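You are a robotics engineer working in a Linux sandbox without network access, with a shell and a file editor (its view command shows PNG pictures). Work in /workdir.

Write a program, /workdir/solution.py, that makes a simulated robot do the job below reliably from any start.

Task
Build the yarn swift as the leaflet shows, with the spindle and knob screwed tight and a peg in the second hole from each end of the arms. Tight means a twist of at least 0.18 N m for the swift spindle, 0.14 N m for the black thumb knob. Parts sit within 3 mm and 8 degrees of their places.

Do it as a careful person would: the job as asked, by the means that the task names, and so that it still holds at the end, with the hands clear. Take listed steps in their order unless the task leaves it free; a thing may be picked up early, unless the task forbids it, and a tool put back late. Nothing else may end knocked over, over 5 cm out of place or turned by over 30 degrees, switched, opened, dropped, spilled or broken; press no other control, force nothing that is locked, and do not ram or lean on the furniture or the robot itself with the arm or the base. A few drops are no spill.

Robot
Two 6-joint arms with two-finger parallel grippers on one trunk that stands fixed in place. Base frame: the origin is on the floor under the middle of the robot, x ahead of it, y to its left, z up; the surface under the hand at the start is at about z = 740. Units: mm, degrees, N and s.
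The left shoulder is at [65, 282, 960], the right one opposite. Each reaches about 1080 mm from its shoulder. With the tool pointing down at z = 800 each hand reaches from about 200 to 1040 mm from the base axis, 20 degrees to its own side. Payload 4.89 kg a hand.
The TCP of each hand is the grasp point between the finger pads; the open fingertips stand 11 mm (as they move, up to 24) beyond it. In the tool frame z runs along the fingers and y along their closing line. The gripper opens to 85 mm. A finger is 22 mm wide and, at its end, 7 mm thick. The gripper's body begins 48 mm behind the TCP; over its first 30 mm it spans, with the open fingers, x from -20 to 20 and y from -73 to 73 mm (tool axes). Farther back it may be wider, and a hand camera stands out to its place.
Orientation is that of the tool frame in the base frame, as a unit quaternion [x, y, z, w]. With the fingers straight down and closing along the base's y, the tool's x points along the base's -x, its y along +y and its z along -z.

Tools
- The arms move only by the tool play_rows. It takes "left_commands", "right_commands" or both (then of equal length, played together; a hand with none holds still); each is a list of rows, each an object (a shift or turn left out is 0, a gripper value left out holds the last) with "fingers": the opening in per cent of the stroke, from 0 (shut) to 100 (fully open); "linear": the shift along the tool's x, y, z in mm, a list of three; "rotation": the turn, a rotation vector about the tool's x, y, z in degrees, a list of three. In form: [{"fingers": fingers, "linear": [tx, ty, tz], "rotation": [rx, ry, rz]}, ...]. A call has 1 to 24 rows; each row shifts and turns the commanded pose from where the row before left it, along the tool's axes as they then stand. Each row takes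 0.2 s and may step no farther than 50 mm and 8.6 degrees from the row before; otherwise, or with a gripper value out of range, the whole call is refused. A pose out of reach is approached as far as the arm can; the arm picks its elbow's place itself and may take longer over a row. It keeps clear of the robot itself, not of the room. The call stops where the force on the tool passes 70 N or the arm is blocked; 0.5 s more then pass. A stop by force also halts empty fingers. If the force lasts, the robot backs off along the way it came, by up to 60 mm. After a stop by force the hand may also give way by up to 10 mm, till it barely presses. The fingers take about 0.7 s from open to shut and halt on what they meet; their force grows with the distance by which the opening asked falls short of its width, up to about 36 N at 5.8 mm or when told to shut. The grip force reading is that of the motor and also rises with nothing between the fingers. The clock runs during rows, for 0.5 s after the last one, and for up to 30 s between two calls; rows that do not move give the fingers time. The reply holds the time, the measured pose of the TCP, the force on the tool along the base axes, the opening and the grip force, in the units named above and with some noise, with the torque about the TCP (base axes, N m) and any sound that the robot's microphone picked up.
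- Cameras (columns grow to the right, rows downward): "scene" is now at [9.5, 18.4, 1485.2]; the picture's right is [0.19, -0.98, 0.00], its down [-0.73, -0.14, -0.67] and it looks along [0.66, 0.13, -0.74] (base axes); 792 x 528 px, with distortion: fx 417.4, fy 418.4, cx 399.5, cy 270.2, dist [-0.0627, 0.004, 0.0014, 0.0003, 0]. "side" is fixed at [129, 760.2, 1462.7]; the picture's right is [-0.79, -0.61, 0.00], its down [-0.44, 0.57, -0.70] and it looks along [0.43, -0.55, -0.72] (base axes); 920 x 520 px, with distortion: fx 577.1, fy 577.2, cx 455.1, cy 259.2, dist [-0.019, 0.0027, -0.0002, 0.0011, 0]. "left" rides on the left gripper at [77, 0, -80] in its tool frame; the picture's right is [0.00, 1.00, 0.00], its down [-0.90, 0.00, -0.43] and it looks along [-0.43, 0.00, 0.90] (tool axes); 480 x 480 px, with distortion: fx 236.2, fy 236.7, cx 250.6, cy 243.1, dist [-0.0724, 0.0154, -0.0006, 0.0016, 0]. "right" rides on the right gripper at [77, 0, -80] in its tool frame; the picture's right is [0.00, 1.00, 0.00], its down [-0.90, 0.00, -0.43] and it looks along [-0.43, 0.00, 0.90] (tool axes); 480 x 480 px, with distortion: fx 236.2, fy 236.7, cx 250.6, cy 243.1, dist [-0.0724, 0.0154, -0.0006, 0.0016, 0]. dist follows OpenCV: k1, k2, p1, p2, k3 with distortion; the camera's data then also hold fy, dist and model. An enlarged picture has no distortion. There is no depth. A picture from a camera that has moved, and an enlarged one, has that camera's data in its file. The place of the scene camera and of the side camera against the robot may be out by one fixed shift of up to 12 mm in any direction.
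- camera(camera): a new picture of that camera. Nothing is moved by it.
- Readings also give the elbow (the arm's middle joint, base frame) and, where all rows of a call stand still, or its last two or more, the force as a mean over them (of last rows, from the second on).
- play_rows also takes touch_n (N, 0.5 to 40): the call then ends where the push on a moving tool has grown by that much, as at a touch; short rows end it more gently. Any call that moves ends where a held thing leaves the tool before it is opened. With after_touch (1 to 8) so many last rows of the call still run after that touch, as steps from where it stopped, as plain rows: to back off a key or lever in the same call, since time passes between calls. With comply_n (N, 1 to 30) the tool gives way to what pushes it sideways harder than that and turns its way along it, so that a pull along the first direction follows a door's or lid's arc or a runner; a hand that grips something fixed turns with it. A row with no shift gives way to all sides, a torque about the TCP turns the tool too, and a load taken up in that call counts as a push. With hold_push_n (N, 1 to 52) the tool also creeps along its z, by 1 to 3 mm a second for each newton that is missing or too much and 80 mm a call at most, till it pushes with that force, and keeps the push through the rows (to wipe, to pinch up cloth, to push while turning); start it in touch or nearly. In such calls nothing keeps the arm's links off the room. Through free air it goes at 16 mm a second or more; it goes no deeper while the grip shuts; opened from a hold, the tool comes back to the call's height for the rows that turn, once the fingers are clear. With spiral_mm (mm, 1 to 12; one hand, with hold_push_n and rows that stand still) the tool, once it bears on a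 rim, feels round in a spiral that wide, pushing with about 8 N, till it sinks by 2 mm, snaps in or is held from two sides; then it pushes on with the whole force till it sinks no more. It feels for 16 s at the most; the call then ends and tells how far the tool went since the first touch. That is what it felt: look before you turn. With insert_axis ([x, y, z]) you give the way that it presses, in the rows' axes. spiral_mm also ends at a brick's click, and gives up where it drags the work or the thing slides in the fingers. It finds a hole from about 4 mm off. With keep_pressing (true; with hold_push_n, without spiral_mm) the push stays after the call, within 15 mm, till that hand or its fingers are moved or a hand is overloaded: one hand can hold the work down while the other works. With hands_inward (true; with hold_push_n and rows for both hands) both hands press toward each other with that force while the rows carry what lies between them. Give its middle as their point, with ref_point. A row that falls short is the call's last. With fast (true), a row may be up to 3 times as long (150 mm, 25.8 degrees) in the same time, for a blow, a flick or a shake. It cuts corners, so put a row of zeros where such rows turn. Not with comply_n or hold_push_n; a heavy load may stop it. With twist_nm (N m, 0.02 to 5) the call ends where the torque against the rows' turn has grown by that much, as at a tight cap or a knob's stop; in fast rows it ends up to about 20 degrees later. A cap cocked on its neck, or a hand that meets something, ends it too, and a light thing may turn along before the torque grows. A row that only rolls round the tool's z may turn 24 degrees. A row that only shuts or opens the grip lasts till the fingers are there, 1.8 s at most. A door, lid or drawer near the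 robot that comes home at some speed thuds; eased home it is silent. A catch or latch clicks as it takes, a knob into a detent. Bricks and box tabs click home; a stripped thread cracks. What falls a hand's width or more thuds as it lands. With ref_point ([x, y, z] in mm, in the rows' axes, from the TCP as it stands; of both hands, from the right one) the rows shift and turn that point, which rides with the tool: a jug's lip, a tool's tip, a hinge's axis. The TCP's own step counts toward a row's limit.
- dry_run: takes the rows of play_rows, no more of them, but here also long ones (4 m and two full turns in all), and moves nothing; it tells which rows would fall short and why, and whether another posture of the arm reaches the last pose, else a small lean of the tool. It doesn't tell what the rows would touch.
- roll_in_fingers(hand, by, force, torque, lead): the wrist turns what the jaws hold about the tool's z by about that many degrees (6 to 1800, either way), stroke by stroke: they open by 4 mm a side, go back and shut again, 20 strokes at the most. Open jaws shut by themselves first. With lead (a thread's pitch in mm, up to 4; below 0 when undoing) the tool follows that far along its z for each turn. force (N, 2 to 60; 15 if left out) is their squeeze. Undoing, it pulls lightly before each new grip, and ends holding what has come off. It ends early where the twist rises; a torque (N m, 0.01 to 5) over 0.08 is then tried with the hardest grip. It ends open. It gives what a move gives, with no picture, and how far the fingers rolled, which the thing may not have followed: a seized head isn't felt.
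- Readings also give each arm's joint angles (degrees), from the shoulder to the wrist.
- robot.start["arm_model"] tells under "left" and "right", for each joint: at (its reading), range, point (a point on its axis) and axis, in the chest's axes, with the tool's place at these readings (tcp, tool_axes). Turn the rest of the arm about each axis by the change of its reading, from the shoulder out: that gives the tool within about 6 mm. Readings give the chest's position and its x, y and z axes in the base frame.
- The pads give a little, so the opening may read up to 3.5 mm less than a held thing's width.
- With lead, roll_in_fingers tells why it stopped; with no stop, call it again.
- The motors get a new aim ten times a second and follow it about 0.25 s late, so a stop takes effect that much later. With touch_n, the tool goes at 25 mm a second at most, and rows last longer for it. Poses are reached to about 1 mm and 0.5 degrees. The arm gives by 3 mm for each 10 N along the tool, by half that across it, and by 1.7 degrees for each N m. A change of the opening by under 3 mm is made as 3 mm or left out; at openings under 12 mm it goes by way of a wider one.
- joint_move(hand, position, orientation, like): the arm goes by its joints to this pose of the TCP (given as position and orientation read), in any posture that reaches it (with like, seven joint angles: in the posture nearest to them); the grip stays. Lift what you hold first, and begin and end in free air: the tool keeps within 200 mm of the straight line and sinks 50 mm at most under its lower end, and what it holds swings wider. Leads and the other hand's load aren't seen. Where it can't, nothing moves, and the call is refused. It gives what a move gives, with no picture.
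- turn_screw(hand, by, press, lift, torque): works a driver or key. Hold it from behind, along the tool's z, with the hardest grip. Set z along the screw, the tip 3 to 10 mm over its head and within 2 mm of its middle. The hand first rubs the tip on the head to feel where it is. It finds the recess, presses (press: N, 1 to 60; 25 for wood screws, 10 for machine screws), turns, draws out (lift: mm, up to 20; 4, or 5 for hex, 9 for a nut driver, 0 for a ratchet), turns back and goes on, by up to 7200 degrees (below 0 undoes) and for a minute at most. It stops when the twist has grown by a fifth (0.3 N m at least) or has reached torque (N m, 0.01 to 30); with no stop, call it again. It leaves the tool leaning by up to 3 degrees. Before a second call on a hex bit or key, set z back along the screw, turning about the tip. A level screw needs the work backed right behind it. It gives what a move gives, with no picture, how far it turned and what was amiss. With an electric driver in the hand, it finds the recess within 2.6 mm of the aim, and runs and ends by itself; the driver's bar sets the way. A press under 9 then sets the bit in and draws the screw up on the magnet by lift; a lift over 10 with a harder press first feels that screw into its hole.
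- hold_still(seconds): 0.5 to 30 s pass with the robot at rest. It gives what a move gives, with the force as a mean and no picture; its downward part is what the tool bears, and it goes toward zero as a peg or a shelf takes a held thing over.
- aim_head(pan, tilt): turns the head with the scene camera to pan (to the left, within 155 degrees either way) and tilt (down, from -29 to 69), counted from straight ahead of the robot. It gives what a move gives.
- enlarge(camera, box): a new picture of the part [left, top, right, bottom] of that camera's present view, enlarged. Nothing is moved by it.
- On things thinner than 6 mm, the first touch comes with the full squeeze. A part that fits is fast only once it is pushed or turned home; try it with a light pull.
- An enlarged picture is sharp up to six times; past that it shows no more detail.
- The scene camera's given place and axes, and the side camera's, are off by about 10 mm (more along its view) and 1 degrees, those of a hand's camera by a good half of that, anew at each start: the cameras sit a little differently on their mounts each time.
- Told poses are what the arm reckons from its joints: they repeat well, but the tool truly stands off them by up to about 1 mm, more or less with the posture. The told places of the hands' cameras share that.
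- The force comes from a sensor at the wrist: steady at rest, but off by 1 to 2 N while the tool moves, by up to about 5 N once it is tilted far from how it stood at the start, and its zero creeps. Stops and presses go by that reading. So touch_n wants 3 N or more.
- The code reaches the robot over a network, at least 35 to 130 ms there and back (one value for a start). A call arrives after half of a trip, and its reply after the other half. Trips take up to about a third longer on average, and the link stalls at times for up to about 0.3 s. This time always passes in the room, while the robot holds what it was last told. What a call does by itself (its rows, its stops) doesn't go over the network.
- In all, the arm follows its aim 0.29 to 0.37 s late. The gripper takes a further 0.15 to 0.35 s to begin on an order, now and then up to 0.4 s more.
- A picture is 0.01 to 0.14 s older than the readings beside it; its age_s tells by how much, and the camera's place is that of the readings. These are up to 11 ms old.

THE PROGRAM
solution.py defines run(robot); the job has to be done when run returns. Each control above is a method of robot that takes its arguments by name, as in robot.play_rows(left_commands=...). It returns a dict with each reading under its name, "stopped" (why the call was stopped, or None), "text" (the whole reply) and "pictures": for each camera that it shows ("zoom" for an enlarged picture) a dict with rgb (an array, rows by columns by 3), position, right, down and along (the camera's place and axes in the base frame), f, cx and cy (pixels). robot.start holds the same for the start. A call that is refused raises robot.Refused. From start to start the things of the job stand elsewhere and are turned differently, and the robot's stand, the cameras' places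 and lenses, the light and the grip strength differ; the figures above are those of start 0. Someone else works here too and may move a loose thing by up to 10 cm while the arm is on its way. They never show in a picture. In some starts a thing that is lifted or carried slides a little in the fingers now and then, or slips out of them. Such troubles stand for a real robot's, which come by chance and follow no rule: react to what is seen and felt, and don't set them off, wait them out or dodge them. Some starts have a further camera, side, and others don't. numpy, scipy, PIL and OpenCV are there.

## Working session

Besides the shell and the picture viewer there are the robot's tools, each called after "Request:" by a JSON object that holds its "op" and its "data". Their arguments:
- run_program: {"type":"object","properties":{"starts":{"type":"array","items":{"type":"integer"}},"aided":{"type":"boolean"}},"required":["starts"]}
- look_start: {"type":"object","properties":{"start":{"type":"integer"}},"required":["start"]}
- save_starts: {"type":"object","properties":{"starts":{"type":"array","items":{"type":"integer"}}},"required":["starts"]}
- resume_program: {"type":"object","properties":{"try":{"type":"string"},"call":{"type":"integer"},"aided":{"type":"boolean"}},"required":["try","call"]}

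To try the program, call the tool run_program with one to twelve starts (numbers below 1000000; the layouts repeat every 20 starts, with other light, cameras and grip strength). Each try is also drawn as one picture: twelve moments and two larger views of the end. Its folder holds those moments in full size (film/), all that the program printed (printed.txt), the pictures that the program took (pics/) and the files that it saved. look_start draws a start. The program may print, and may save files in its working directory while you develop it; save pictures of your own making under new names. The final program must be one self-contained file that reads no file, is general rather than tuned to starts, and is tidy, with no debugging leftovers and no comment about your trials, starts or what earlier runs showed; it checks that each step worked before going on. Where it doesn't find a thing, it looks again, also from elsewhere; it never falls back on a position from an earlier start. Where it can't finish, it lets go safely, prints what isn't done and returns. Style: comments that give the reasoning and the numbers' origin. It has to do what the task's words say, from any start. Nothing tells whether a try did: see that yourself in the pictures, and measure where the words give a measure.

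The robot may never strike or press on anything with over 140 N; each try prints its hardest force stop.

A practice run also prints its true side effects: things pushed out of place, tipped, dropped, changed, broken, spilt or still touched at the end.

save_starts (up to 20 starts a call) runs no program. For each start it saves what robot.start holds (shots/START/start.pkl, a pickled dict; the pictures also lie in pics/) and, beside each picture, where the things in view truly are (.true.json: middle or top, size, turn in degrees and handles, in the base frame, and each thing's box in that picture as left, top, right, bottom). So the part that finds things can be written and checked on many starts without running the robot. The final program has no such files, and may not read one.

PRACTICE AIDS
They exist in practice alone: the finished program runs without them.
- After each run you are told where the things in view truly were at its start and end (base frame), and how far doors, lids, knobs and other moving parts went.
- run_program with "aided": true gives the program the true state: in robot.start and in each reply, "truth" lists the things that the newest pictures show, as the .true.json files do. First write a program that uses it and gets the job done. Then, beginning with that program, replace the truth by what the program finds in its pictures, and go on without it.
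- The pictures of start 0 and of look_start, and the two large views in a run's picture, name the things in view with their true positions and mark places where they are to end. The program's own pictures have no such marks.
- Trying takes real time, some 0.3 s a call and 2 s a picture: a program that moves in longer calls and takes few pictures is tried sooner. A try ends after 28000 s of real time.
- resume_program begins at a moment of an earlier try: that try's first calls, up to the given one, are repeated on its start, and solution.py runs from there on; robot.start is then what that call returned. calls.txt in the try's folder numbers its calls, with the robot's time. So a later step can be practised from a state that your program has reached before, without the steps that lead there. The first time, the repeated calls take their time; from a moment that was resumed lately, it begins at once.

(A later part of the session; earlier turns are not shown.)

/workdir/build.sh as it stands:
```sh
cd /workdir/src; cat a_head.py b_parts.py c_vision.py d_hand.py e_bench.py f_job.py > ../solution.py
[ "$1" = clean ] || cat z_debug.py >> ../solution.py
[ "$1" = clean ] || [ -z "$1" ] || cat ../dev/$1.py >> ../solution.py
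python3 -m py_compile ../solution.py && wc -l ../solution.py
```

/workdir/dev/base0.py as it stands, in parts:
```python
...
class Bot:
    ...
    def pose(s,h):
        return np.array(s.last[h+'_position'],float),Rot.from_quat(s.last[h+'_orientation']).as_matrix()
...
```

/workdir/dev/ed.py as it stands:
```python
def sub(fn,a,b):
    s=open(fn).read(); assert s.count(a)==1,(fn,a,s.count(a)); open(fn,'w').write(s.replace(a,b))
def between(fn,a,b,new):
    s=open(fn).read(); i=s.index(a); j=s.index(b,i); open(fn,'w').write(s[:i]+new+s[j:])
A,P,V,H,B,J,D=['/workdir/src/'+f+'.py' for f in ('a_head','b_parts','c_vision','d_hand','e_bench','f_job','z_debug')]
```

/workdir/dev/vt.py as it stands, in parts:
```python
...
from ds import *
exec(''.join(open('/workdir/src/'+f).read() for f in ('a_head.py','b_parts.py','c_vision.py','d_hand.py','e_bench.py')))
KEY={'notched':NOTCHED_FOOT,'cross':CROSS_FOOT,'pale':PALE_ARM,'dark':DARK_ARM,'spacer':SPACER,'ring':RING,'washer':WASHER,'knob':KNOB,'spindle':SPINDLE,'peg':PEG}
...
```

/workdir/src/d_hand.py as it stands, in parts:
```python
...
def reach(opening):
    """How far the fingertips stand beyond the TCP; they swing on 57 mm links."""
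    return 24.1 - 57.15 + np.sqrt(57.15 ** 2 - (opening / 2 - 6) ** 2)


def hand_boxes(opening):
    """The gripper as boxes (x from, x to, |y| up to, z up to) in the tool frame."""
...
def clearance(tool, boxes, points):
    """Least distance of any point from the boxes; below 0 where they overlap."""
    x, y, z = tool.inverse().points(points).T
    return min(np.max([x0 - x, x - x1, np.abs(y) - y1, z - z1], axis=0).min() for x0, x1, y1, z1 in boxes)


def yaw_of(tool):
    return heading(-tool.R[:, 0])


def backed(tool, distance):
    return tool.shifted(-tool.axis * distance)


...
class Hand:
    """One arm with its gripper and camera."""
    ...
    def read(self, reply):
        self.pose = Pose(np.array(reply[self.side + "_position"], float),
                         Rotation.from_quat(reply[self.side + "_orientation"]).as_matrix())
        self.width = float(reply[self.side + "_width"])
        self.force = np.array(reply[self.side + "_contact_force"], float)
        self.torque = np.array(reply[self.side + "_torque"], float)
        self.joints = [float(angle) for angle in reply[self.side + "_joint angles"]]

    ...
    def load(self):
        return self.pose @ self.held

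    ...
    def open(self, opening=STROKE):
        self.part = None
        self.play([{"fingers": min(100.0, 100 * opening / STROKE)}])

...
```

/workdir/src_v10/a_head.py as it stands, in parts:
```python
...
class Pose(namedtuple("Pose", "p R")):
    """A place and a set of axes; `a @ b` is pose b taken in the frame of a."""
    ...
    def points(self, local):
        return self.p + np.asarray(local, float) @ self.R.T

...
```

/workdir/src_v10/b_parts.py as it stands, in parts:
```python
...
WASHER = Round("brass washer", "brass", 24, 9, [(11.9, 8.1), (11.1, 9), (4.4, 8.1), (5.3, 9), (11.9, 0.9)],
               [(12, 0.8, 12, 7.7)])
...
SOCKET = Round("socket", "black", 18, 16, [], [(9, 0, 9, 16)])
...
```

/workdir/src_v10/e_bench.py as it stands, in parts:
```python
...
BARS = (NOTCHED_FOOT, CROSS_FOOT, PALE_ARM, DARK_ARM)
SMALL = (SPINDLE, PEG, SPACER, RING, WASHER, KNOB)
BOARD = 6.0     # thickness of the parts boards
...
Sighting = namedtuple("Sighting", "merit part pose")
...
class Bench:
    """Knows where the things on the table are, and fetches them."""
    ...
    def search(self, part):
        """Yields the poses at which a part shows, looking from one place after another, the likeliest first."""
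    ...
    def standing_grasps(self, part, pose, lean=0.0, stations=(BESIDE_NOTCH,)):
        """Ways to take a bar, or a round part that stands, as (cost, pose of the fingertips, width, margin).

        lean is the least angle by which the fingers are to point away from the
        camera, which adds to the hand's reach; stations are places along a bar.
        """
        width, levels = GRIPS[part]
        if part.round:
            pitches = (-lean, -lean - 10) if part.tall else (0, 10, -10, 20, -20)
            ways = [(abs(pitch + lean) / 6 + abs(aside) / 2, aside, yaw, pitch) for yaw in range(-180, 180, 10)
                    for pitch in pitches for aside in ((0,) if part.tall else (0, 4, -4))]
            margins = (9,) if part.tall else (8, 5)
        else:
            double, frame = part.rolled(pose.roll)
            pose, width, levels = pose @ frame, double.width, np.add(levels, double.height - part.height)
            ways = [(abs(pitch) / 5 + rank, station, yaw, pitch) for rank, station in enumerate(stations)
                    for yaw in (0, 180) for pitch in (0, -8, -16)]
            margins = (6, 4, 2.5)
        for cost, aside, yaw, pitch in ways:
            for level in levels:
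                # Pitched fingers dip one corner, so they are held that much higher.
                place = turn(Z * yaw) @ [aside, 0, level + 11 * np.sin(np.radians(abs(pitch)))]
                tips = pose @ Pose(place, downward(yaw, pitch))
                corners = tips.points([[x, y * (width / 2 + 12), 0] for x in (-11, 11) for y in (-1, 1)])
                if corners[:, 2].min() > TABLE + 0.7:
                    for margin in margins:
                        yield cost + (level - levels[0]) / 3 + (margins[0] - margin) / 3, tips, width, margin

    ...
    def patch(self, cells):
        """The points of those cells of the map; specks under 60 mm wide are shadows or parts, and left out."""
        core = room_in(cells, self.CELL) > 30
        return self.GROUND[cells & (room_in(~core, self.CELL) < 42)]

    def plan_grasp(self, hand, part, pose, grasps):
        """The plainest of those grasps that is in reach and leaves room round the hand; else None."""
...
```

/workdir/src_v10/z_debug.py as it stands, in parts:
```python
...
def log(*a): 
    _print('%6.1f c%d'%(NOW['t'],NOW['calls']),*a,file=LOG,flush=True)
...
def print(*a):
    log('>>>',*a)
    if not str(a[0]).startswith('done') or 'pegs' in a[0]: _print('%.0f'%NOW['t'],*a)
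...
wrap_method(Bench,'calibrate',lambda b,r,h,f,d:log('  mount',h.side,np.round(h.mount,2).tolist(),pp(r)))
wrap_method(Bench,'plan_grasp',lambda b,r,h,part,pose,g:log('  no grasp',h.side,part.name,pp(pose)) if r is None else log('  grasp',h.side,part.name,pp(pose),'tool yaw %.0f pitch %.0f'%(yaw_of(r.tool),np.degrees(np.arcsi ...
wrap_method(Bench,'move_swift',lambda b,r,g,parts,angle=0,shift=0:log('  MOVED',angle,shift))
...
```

```bash
cd /workdir; for s in 196 199 176 179 156 159; do echo == $s; awk '/done: fit the dark arm/{f=1} f' runs/060_start$s/log.txt | grep -v "spot\|measure_disc\|check\|survey\|land off" | cut -c1-200 | head -34; done
```

```text
== 196
 725.3 c440 >>> done: fit the dark arm
 744.9 c450   grasp right brass washer [ 694.9 -382.3  740. ] tilt 0.0 yaw 0.0 tool yaw -80 pitch 20 open 40 room 8.0
 744.9 c450   RELIEF#77 nearest board 6.5 off_board 3.8
 751.6 c453   fit#78 pick brass washer q 0.60 [ 694.2 -382.7  740. ] tilt 0.0 yaw 0.0 d [-0.7 -0.4  0. ] | ERR [0.2 0.3 0.5] tilt 0
 758.0 c457   shut w 23.6 [ 696.2 -394.6  767.4]
 766.3 c461   fit#79 measure_grip brass washer q 0.54 [615.7  53.3 875.6] tilt 0.1 yaw 79.8 d [-0.5 -0.3  0.5] | ERR [-0.3  0.3  0.1] tilt 0
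 766.3 c461   held [ 2.5 -0.1 29.6] axis [19.7 -0.1]
 766.3 c463   fit#81 aim rod's tip q 0.42 [570.   53.9 850. ] tilt 0.0 yaw 0.0 d [0.9 0.5 0. ] | ERR [-0.   0.9]
 781.0 c471        lower 841.0 off [ 0.2 -0.  -0. ]  [-1.2  0.9  0.5]
 782.1 c472        lower 833.0 off [ 0.   0.1 -0.5]  [-0.7  0.5  0.3]
 783.7 c473        lower 829.0 off [-0.1 -0.   0.5]  [-0.9 -0.1  1.2]
 791.7 c480   fit#82 is_seated brass washer q 0.52 [570.6  54.2 828.8] tilt 0.0 yaw 0.0 d [ 1.5  0.8 -3.2] | ERR [0.6 0.2 0.3] tilt 0
 791.7 c480 >>> done: slide on the washer
 805.3 c486 real 740.7775928974152 cpu 56.466710019000004
== 199
 715.9 c425 >>> done: fit the dark arm
 735.9 c435   grasp right brass washer [ 737.  -332.4  740. ] tilt 0.0 yaw -0.0 tool yaw 90 pitch -20 open 40 room 8.0
 735.9 c435   RELIEF#76 nearest board 14.4 off_board 5.7
 743.1 c438   fit#77 pick brass washer q 0.68 [ 737.2 -332.6  740. ] tilt 0.0 yaw -0.0 d [ 0.2 -0.2  0. ] | ERR [ 0.2 -0.6  0.5] tilt 0
 753.0 c444   STOPPED stopped in row 1 (right hand): the held thing left the tool; the commanded pose is now the measured one
 753.0 c444 >>> the right arm stopped in row 1 (right hand): the held thing left the tool; the commanded pose is now the measured one; starting this step again
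 768.9 c453   grasp right brass washer [ 719.9 -328.7  743.2] tilt 15.3 yaw -0.1 tool yaw 79 pitch -25 open 40 room 8.0
 776.0 c456   fit#82 pick brass washer q 0.67 [ 720.  -329.3  743.2] tilt 15.3 yaw -0.1 d [ 0.1 -0.6  0. ] | ERR [-0.1 -1.5  0.5] tilt 15
 785.3 c462   shut w 23.6 [ 719.2 -340.8  768.2]
 793.5 c466   fit#83 measure_grip brass washer q 0.61 [647.4 100.3 872.8] tilt 0.5 yaw -79.8 d [ 0.5 -1.  -0.8] | ERR [ 0.4 -0.7  0.3] tilt 1
 793.5 c466   held [-0.  -0.4 28.4] axis [-9.8 -0.4]
 793.5 c468   fit#85 aim rod's tip q 0.66 [602.8 101.  850. ] tilt 0.0 yaw 0.0 d [0.4 0.7 0. ] | ERR [0.8 0. ]
 807.1 c475        lower 841.0 off [-0.2  0.  -0.1]  [-0.2  0.5 -0.7]
 808.2 c476        lower 833.0 off [-0.2 -0.3  0.9]  [ 0.2  0.2 -0.2]
 809.8 c477        lower 829.0 off [-0.1 -0.1  0.5]  [-0.1 -0.1 -0.9]
 817.8 c484   fit#86 is_seated brass washer q 0.55 [602.6 101.2 829.2] tilt 0.0 yaw 0.0 d [ 0.2  0.9 -2.8] | ERR [ 0.6 -0.8  0.7] tilt 0
 817.8 c484 >>> done: slide on the washer
 832.2 c490 real 744.8013343811035 cpu 59.439705502
== 176
 687.8 c412 >>> done: fit the dark arm
 707.0 c422   grasp right brass washer [ 694.1 -382.9  740. ] tilt 0.0 yaw -0.0 tool yaw 90 pitch -20 open 40 room 8.0
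 707.0 c422   RELIEF#81 nearest board 12.9 off_board 5.1
 714.2 c425   fit#82 pick brass washer q 0.64 [ 694.4 -382.7  740. ] tilt 0.0 yaw -0.0 d [0.3 0.2 0. ] | ERR [0.4 0.3 0.5] tilt 0
 720.3 c429   shut w 24.0 [ 694.  -391.1  768. ]
 728.5 c433   fit#83 measure_grip brass washer q 0.64 [617.8  54.4 872.7] tilt 1.2 yaw -89.7 d [ 0.1 -0.2  0.1] | ERR [-0.3 -0.5  0.2] tilt 0
 728.5 c433   held [ 1.6 -0.4 29.1] axis [-18.7  -0.3]
 728.5 c435   fit#85 aim rod's tip q 0.73 [570.9  54.9 850. ] tilt 0.0 yaw 0.0 d [0.8 0.4 0. ] | ERR [-0.1 -0.1]
 737.4 c439        lower 841.0 off [ 0.2  0.  -0.1]  [ 0.   0.1 -0.2]
 738.5 c440        lower 833.0 off [ 0.   0.  -0.2]  [ 0.4  0.2 -0.4]
 740.0 c441        lower 829.0 off [-0.1 -0.3  0.4]  [ 0.2  0.5 -0.5]
 748.1 c448   fit#86 is_seated brass washer q 0.57 [570.7  55.3 829.4] tilt 0.0 yaw 0.0 d [ 0.7  0.8 -2.6] | ERR [-0.3  0.3  0.9] tilt 0
 748.1 c448 >>> done: slide on the washer
 761.8 c454 real 668.0301012992859 cpu 56.950456525
== 179
 700.6 c434 >>> done: fit the dark arm
 719.8 c444   grasp right brass washer [ 736.1 -332.1  740. ] tilt 0.0 yaw 0.0 tool yaw -90 pitch 20 open 40 room 8.0
 719.8 c444   RELIEF#77 nearest board 10.3 off_board 4.2
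 726.8 c447   fit#78 pick brass washer q 0.66 [ 736.5 -331.7  740. ] tilt 0.0 yaw 0.0 d [0.3 0.4 0. ] | ERR [-0.5  0.3  0.5] tilt 0
 732.9 c451   shut w 0.0 [ 737.3 -345.   772.8]
 736.0 c453 >>> the fingers missed the brass washer; starting this step again
 765.6 c471   grasp right brass washer [ 737.8 -331.1  740. ] tilt 0.0 yaw 0.0 tool yaw 90 pitch -20 open 40 room 8.0
 765.6 c471   RELIEF#103 nearest board 9.1 off_board 3.8
 779.4 c474   fit#104 pick brass washer q 0.66 [ 738.  -332.2  740. ] tilt 0.0 yaw 0.0 d [ 0.2 -1.1  0. ] | ERR [ 0.  -1.2  0.5] tilt 0
 785.3 c478   shut w 6.8 [ 739.1 -341.7  774. ]
 788.3 c480 >>> the fingers missed the brass washer; starting this step again
 817.2 c498   grasp right brass washer [ 738.3 -329.6  740. ] tilt 0.0 yaw 0.0 tool yaw -90 pitch 20 open 40 room 8.0
 817.2 c498   RELIEF#129 nearest board 7.6 off_board 3.3
 829.6 c501   fit#130 pick brass washer q 0.64 [ 738.5 -329.4  740. ] tilt 0.0 yaw 0.0 d [0.1 0.2 0. ] | ERR [-0.5  0.6  0.5] tilt 0
 838.2 c507   shut w 23.6 [ 738.4 -337.3  767.3]
 846.1 c511   fit#131 measure_grip brass washer q 0.62 [642.1  99.8 873.1] tilt 0.5 yaw 89.8 d [-0.5 -0.7 -0.9] | ERR [-0.9 -0.2 -0.4] tilt 0
 846.1 c511   held [-1.6 -0.6 29.4] axis [19.9  0.1]
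 846.1 c513   fit#133 aim rod's tip q 0.40 [597.4 101.5 850. ] tilt 0.0 yaw 0.0 d [0.4 0.6 0. ] | ERR [-0.6 -0.5]
 854.6 c517        lower 841.0 off [-0.1 -0.3  0. ]  [-0.9 -1.1  0.3]
 855.7 c518        lower 833.0 off [-0.3 -0.3 -0.4]  [-0.4 -1.1  0.5]
 857.1 c519        lower 829.0 off [ 0.  -0.1  0. ]  [-1.  -0.5  0.7]
 864.9 c526   fit#134 is_seated brass washer q 0.54 [597.9 102.  828.3] tilt 0.0 yaw 0.0 d [ 0.9  1.  -3.7] | ERR [-0.1 -0.  -0.2] tilt 0
 864.9 c526 >>> done: slide on the washer
 878.6 c532 real 743.8699193000793 cpu 78.782622447
== 156
 703.7 c432 >>> done: fit the dark arm
 722.5 c442   grasp right brass washer [ 693.7 -382.2  740. ] tilt 0.0 yaw -0.0 tool yaw 90 pitch -20 open 40 room 8.0
 722.5 c442   RELIEF#75 nearest board 16.2 off_board 4.9
 729.9 c445   fit#76 pick brass washer q 0.62 [ 694.4 -382.2  740. ] tilt 0.0 yaw -0.0 d [0.6 0.  0. ] | ERR [0.4 0.8 0.5] tilt 0
 735.9 c449   shut w 24.1 [ 694.3 -390.1  767.5]
 743.9 c453   fit#77 measure_grip brass washer q 0.64 [616.1  49.4 876.3] tilt 1.5 yaw -90.3 d [ 0.1 -0.1 -0.3] | ERR [-0.   0.4 -0.2] tilt 0
 743.9 c453   held [ 1.8 -0.3 28.9] axis [-18.1   0.2]
 743.9 c455   fit#79 aim rod's tip q 0.74 [569.9  50.7 850. ] tilt 0.0 yaw 0.0 d [0.4 0.7 0. ] | ERR [-0.1 -0.3]
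 755.8 c461        lower 841.0 off [-0.1 -0.1  0.2]  [-0.2 -0.6 -0.3]
 756.9 c462        lower 833.0 off [-0.3 -0.2 -0.1]  [3.  0.  1.3]
 758.5 c463        lower 829.0 off [-0.5 -0.2 -0.2]  [-0.3 -0.3 -0.1]
 766.4 c470   fit#80 is_seated brass washer q 0.53 [569.   51.1 829.6] tilt 0.0 yaw 0.0 d [-0.5  1.  -2.4] | ERR [-0.   0.1  1.1] tilt 0
 766.4 c470 >>> done: slide on the washer
 780.1 c476 real 784.6855914592743 cpu 54.263762994
== 159
 634.1 c386 >>> done: fit the dark arm
 653.3 c396   grasp right brass washer [ 737.1 -331.7  740. ] tilt 0.0 yaw 0.0 tool yaw -80 pitch 20 open 40 room 8.0
 653.3 c396   RELIEF#75 nearest board 10.9 off_board 2.8
 660.1 c399   fit#76 pick brass washer q 0.62 [ 737.  -332.3  740. ] tilt 0.0 yaw 0.0 d [-0.1 -0.6  0. ] | ERR [ 0.  -0.3  0.5] tilt 0
 667.3 c404   shut w 24.0 [ 739. -340.  767.]
 675.3 c408   fit#77 measure_grip brass washer q 0.60 [643.8 103.7 874. ] tilt 0.2 yaw 80.3 d [-0.1  0.7  0.4] | ERR [0.8 0.7 0.5] tilt 0
 675.3 c408   held [-1.6  0.1 27.8] axis [19.9  0. ]
 675.3 c410   fit#79 aim rod's tip q 0.42 [601.6 105.  850. ] tilt 0.0 yaw 0.0 d [0.5 2.  0. ] | ERR [0.6 2. ]
 682.8 c414        r {'touch_n': 5} STOP p [609.5 104.5 875.5] yaw 0.1 F [ 0.5 -1.  -0.1] Tz 0.00 w 24.0
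 682.8 c414        lower 841.0 off [-0.2 -0.4  7.9] STOP [ 0.5 -1.  -0.1]
 682.8 c414 >>> the brass washer stopped 20 mm short; trying again
 685.0 c415        lower 864.0 off [-0.2 -0.2  0.4]  [ 0.5  0.  -1.4]
 687.8 c418   fit#80 measure_grip brass washer q 0.61 [645.3 103.2 875. ] tilt 0.0 yaw 80.3 d [-0.5  0.  -0.2] | ERR [ 0.3  0.2 -0.5] tilt 0
 687.8 c418   held [-1.2  0.1 28.1] axis [19.8  0. ]
 687.8 c420   fit#82 aim rod's tip q 0.40 [601.9 104.6 850. ] tilt 0.0 yaw 0.0 d [0.9 1.9 0. ] | ERR [0.9 1.6]
 697.8 c426        r {'touch_n': 5} STOP p [611.9 104.5 876.9] yaw 0.1 F [0.7 0.1 0.2] Tz 0.00 w 24.0
 697.8 c426        lower 841.0 off [ 0.3 -0.   9.1] STOP [0.7 0.1 0.2]
 697.8 c426 >>> the brass washer stopped 21 mm short; trying again
 699.9 c427        lower 864.0 off [ 0.1 -0.2 -0.3]  [ 0.6  0.1 -1.1]
 702.7 c430   fit#83 measure_grip brass washer q 0.60 [645.6 102.3 875.1] tilt 0.2 yaw 80.3 d [ 0.2 -0.   0. ] | ERR [ 0.6  0.3 -0.4] tilt 0
 702.7 c430   held [-1.4  0.1 28. ] axis [19.9  0. ]
 702.7 c432   fit#85 aim rod's tip q 0.33 [602.3 104.  850. ] tilt 0.0 yaw 0.0 d [1.5 1.1 0. ] | ERR [1.3 1. ]
 712.5 c437        lower 841.0 off [0.7 0.3 0.6]  [ 3.2  0.3 -0.4]
 713.5 c438        lower 833.0 off [ 0.4  0.2 -0. ]  [ 3.5  0.5 -0.2]
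 715.0 c439        lower 829.0 off [ 0.3  0.1 -0. ]  [ 1.7  0.2 -0.2]
 722.6 c446   fit#86 is_seated brass washer q 0.57 [600.  103.2 828.7] tilt 0.0 yaw 0.0 d [-0.8  0.3 -3.3] | ERR [0.  0.2 0.2] tilt 0
 722.6 c446 >>> done: slide on the washer
 736.5 c452 real 639.1195614337921 cpu 57.593094883
```

```bash
cd /workdir/dev; cat > rel.py <<'EOF'
import sys,glob,pickle,numpy as np,cv2
src=''.join(open('/workdir/src/%s.py'%f).read() for f in ('a_head','b_parts','c_vision','d_hand','e_bench','f_job')); exec(src)
tiles=[]
for f in sorted(glob.glob('/workdir/runs/060_*/relief*.pkl')):
    d=pickle.load(open(f,'rb')); rel=d['relief']; pose=Pose(*d['pose']); tool=Pose(*d['tool'])
    b=Bench.__new__(Bench); b.relief=rel
    S=2.0; W=400
    img=np.zeros((W,W,3),np.uint8)
    def px(p): return (int(W/2-(p[1]-pose.p[1])*S),int(W/2-(p[0]-pose.p[0])*S))
    for g,r in zip(Bench.GROUND.reshape(-1,3),rel.ravel()):
        if abs(g[0]-pose.p[0])<100 and abs(g[1]-pose.p[1])<100 and not np.isnan(r):
            u,v=px(g); cv2.rectangle(img,(u-3,v-3),(u+3,v+3),(0,120,0) if r==0 else (110,110,110),-1)
    for g in b.patch(rel==BOARD): cv2.circle(img,px(g),1,(255,255,255),-1)
    cv2.circle(img,px(pose.p),24,(0,200,255),1)
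    h=d['opening']/2; tip=reach(d['opening'])
    for s in (1,-1):
        cv2.polylines(img,[np.array([px(tool.points([x,s*y,tip])) for x,y in ((-11,h),(11,h),(11,h+7),(-11,h+7))])],True,(0,0,255))
    cv2.putText(img,f.split('/')[-2][4:]+f[-7:-4],(5,15),0,0.5,(255,255,0))
    tiles.append(img)
while len(tiles)%4: tiles.append(tiles[0]*0)
cv2.imwrite('/workdir/dev/rel.png',np.vstack([np.hstack(tiles[i:i+4]) for i in range(0,len(tiles),4)]))
EOF
python3 rel.py
```

```text
(no output)
```

View /workdir/dev/rel.png

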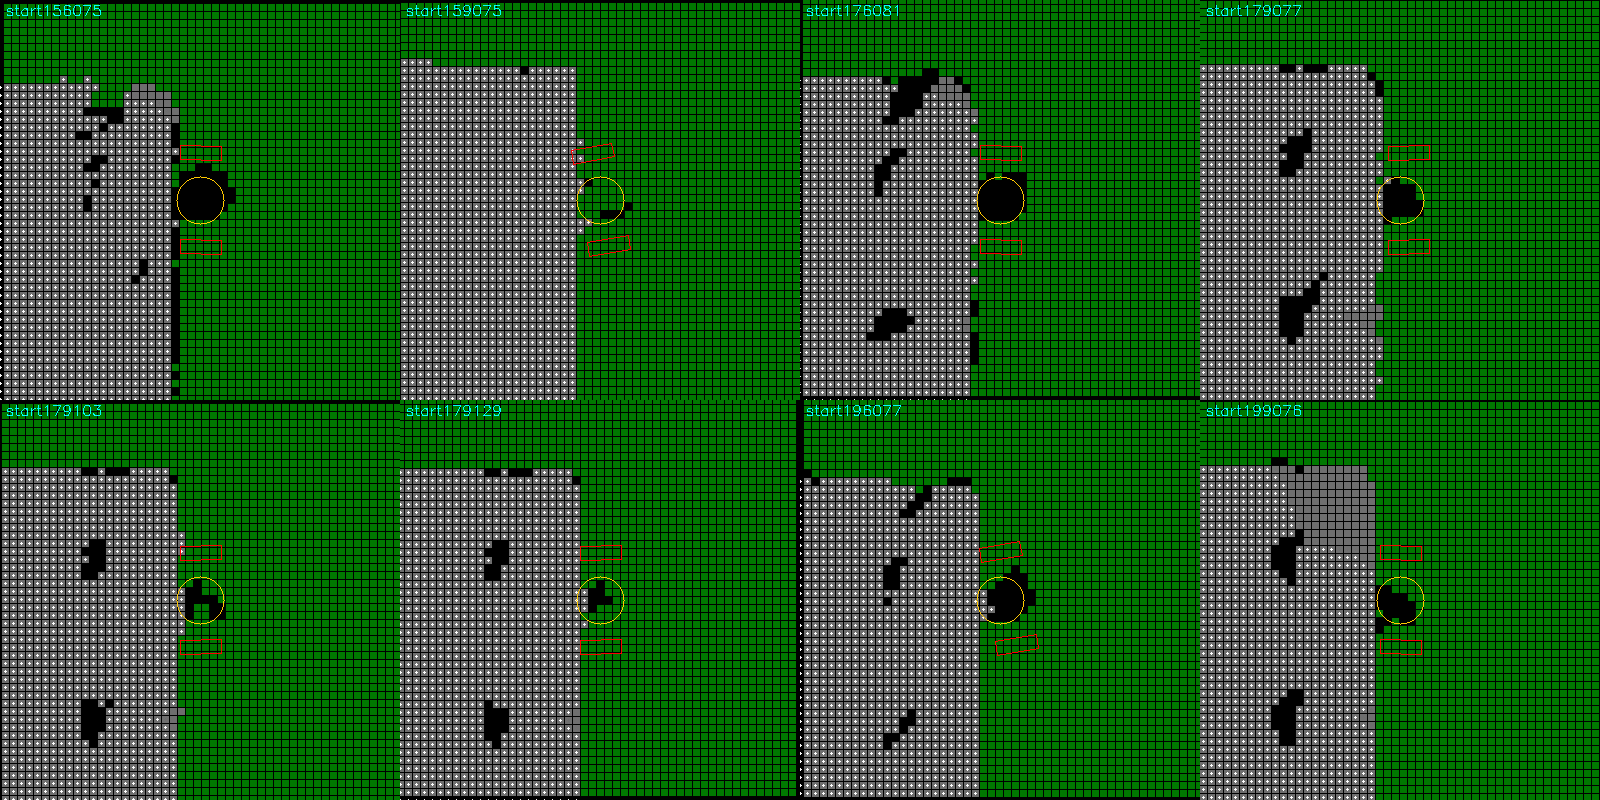

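```bash
cd /workdir/dev; cat > tipq.py <<'EOF'
import re,glob,numpy as np
R=[]
for f in sorted(glob.glob('/workdir/runs/05[178]_*/log.txt')+glob.glob('/workdir/runs/060_*/log.txt')):
    prev=None
    for l in open(f):
        m=re.search(r' q (\S+) .* d \[(.*?)\] \| ERR \[(.*?)\]',l)
        if not m: continue
        q=float(m.group(1)); e=np.array(m.group(3).split(),float)[:2]; d=np.array(m.group(2).split(),float)[:2]
        if ' check ' in l: prev=l
        if "aim rod's tip" in l: R.append((q,np.linalg.norm(e),np.linalg.norm(e-d),np.linalg.norm(d)))
R=np.array(R)
for a,b in ((0,.3),(.3,.35),(.35,.4),(.4,.45),(.45,.5),(.5,.6),(.6,1)):
    s=R[(R[:,0]>=a)&(R[:,0]<b)]
    if len(s): print(a,b,len(s),'tip rms %.2f max %.2f | below rms %.2f max %.2f'%(np.sqrt((s[:,1]**2).mean()),s[:,1].max(),np.sqrt((s[:,2]**2).mean()),s[:,2].max()))
EOF
python3 tipq.py; python3 - <<'EOF'
from ed import *
sub(B, """            pitches = (-lean, -lean - 10) if part.tall else (0, 10, -10, 20, -20)
            ways = [(abs(pitch + lean) / 6 + abs(aside) / 2, aside, yaw, pitch) for yaw in range(-180, 180, 10)
                    for pitch in pitches for aside in ((0,) if part.tall else (0, 4, -4))]
""", """            def cost_of(aside, pitch):
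                # Fingers that cover less than 5 mm of a disc's rim can ride up over its chamfer.
                cover = part.height - levels[0] - (11 * np.sign(pitch) + aside) * np.sin(np.radians(pitch))
                return abs(pitch + lean) / 6 + abs(aside) / 2 + 4 * max(5 - cover, 0)

            pitches = (-lean, -lean - 10) if part.tall else (0, 10, -10, 20, -20)
            ways = [(cost_of(aside, pitch), aside, yaw, pitch) for yaw in range(-180, 180, 10)
                    for pitch in pitches for aside in ((0,) if part.tall else (0, 4, -4))]
""")
EOF
cat > rel2.py <<'EOF'
import sys,glob,pickle,numpy as np,cv2
src=''.join(open('/workdir/src/%s.py'%f).read() for f in ('a_head','b_parts','c_vision','d_hand','e_bench','f_job')); exec(src)
parts={p.name:p for p in BARS+SMALL+(SOCKET,)}
for f in sorted(glob.glob('/workdir/runs/060_*/relief*.pkl')):
    d=pickle.load(open(f,'rb')); pose=Pose(*d['pose'])
    b=Bench.__new__(Bench); b.relief=d['relief']; b.built={}; b.pegs={}; b.sockets=[]; b.tried=[]
    b.loose=[Sighting(.7,parts[n],Pose(*q)) for n,q in d['things'] if n!='brass washer']
    h=Hand.__new__(Hand); h.base=np.array([60.,-420,960])
    for k in range(3):
        r=b.plan_grasp(h,WASHER,pose,b.standing_grasps(WASHER,pose))
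        e=b.patch(b.relief==BOARD)+Z*BOARD
        tips=backed(r.tool,-reach(24))
        print(f[-22:],k,'yaw %.0f pitch %.0f'%(yaw_of(r.tool),np.degrees(np.arcsin(r.tool.R[2,0]))),np.round(tips.p-pose.p,1),r.opening,'room %.1f off %.1f'%(r.room,clearance(r.tool,hand_boxes(r.opening)[:2],e)))
        b.tried.append(r.tool)
EOF
python3 rel2.py
```

```text
0 0.3 9 tip rms 0.36 max 0.50 | below rms 0.85 max 1.04
0.3 0.35 6 tip rms 0.77 max 1.64 | below rms 0.78 max 1.02
0.35 0.4 6 tip rms 0.75 max 1.27 | below rms 0.64 max 1.20
0.4 0.45 20 tip rms 0.86 max 2.09 | below rms 0.83 max 1.49
0.45 0.5 43 tip rms 0.70 max 1.35 | below rms 0.81 max 1.39
0.5 0.6 106 tip rms 0.68 max 1.64 | below rms 0.89 max 2.21
0.6 1 96 tip rms 0.75 max 1.84 | below rms 0.92 max 2.12
start156/relief075.pkl 0 yaw 90 pitch -10 [-0.  -4.   3.4] 40 room 8.0 off 5.4
start156/relief075.pkl 1 yaw -90 pitch 20 [0.  4.  5.3] 40 room 8.0 off 3.5
start156/relief075.pkl 2 yaw 90 pitch -10 [-0.  -4.   3.4] 40 room 8.0 off 5.4
start159/relief075.pkl 0 yaw 90 pitch -10 [0.  0.  3.4] 40 room 8.0 off -0.1
start159/relief075.pkl 1 yaw 70 pitch -10 [0.  0.  3.4] 40 room 8.0 off -0.9
start159/relief075.pkl 2 yaw -80 pitch 20 [-0.7  3.9  5.3] 40 room 8.0 off 1.4
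start176/relief081.pkl 0 yaw 90 pitch -10 [-0.  -4.   3.4] 40 room 8.0 off 6.1
start176/relief081.pkl 1 yaw -90 pitch 20 [0.  4.  5.3] 40 room 8.0 off 3.8
start176/relief081.pkl 2 yaw 90 pitch -10 [-0.  -4.   3.4] 40 room 8.0 off 6.1
start179/relief077.pkl 0 yaw 80 pitch -10 [0.  0.  3.4] 40 room 8.0 off -0.1
start179/relief077.pkl 1 yaw 100 pitch -10 [0.  0.  3.4] 40 room 8.0 off -0.4
start179/relief077.pkl 2 yaw -90 pitch 20 [-0.   4.   5.3] 40 room 8.0 off 1.4
start179/relief103.pkl 0 yaw 90 pitch -10 [ 0.  -4.   3.4] 40 room 8.0 off 2.3
start179/relief103.pkl 1 yaw -90 pitch 20 [-0.   4.   5.3] 40 room 8.0 off 2.5
start179/relief103.pkl 2 yaw 70 pitch -10 [0.  0.  3.4] 40 room 8.0 off -0.6
start179/relief129.pkl 0 yaw 90 pitch -10 [0.  0.  3.4] 40 room 8.0 off 0.2
start179/relief129.pkl 1 yaw 70 pitch -10 [0.  0.  3.4] 40 room 8.0 off -0.6
start179/relief129.pkl 2 yaw -70 pitch 10 [0.  0.  3.4] 40 room 8.0 off -0.6
start196/relief077.pkl 0 yaw 100 pitch -10 [0.  0.  3.4] 40 room 8.0 off -0.2
start196/relief077.pkl 1 yaw 80 pitch -10 [0.  0.  3.4] 40 room 8.0 off -0.5
start196/relief077.pkl 2 yaw -70 pitch 10 [0.  0.  3.4] 40 room 7.1 off -0.5
start199/relief076.pkl 0 yaw 90 pitch -10 [0.  0.  3.4] 40 room 8.0 off 3.6
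start199/relief076.pkl 1 yaw -80 pitch 0 [ 0.7 -3.9  1.5] 40 room 5.4 off 4.9
start199/relief076.pkl 2 yaw -90 pitch 20 [0.  4.  5.3] 40 room 8.0 off 4.3
```

```bash
cd /workdir; sh build.sh towasher
```

```text
2324 ../solution.py
```

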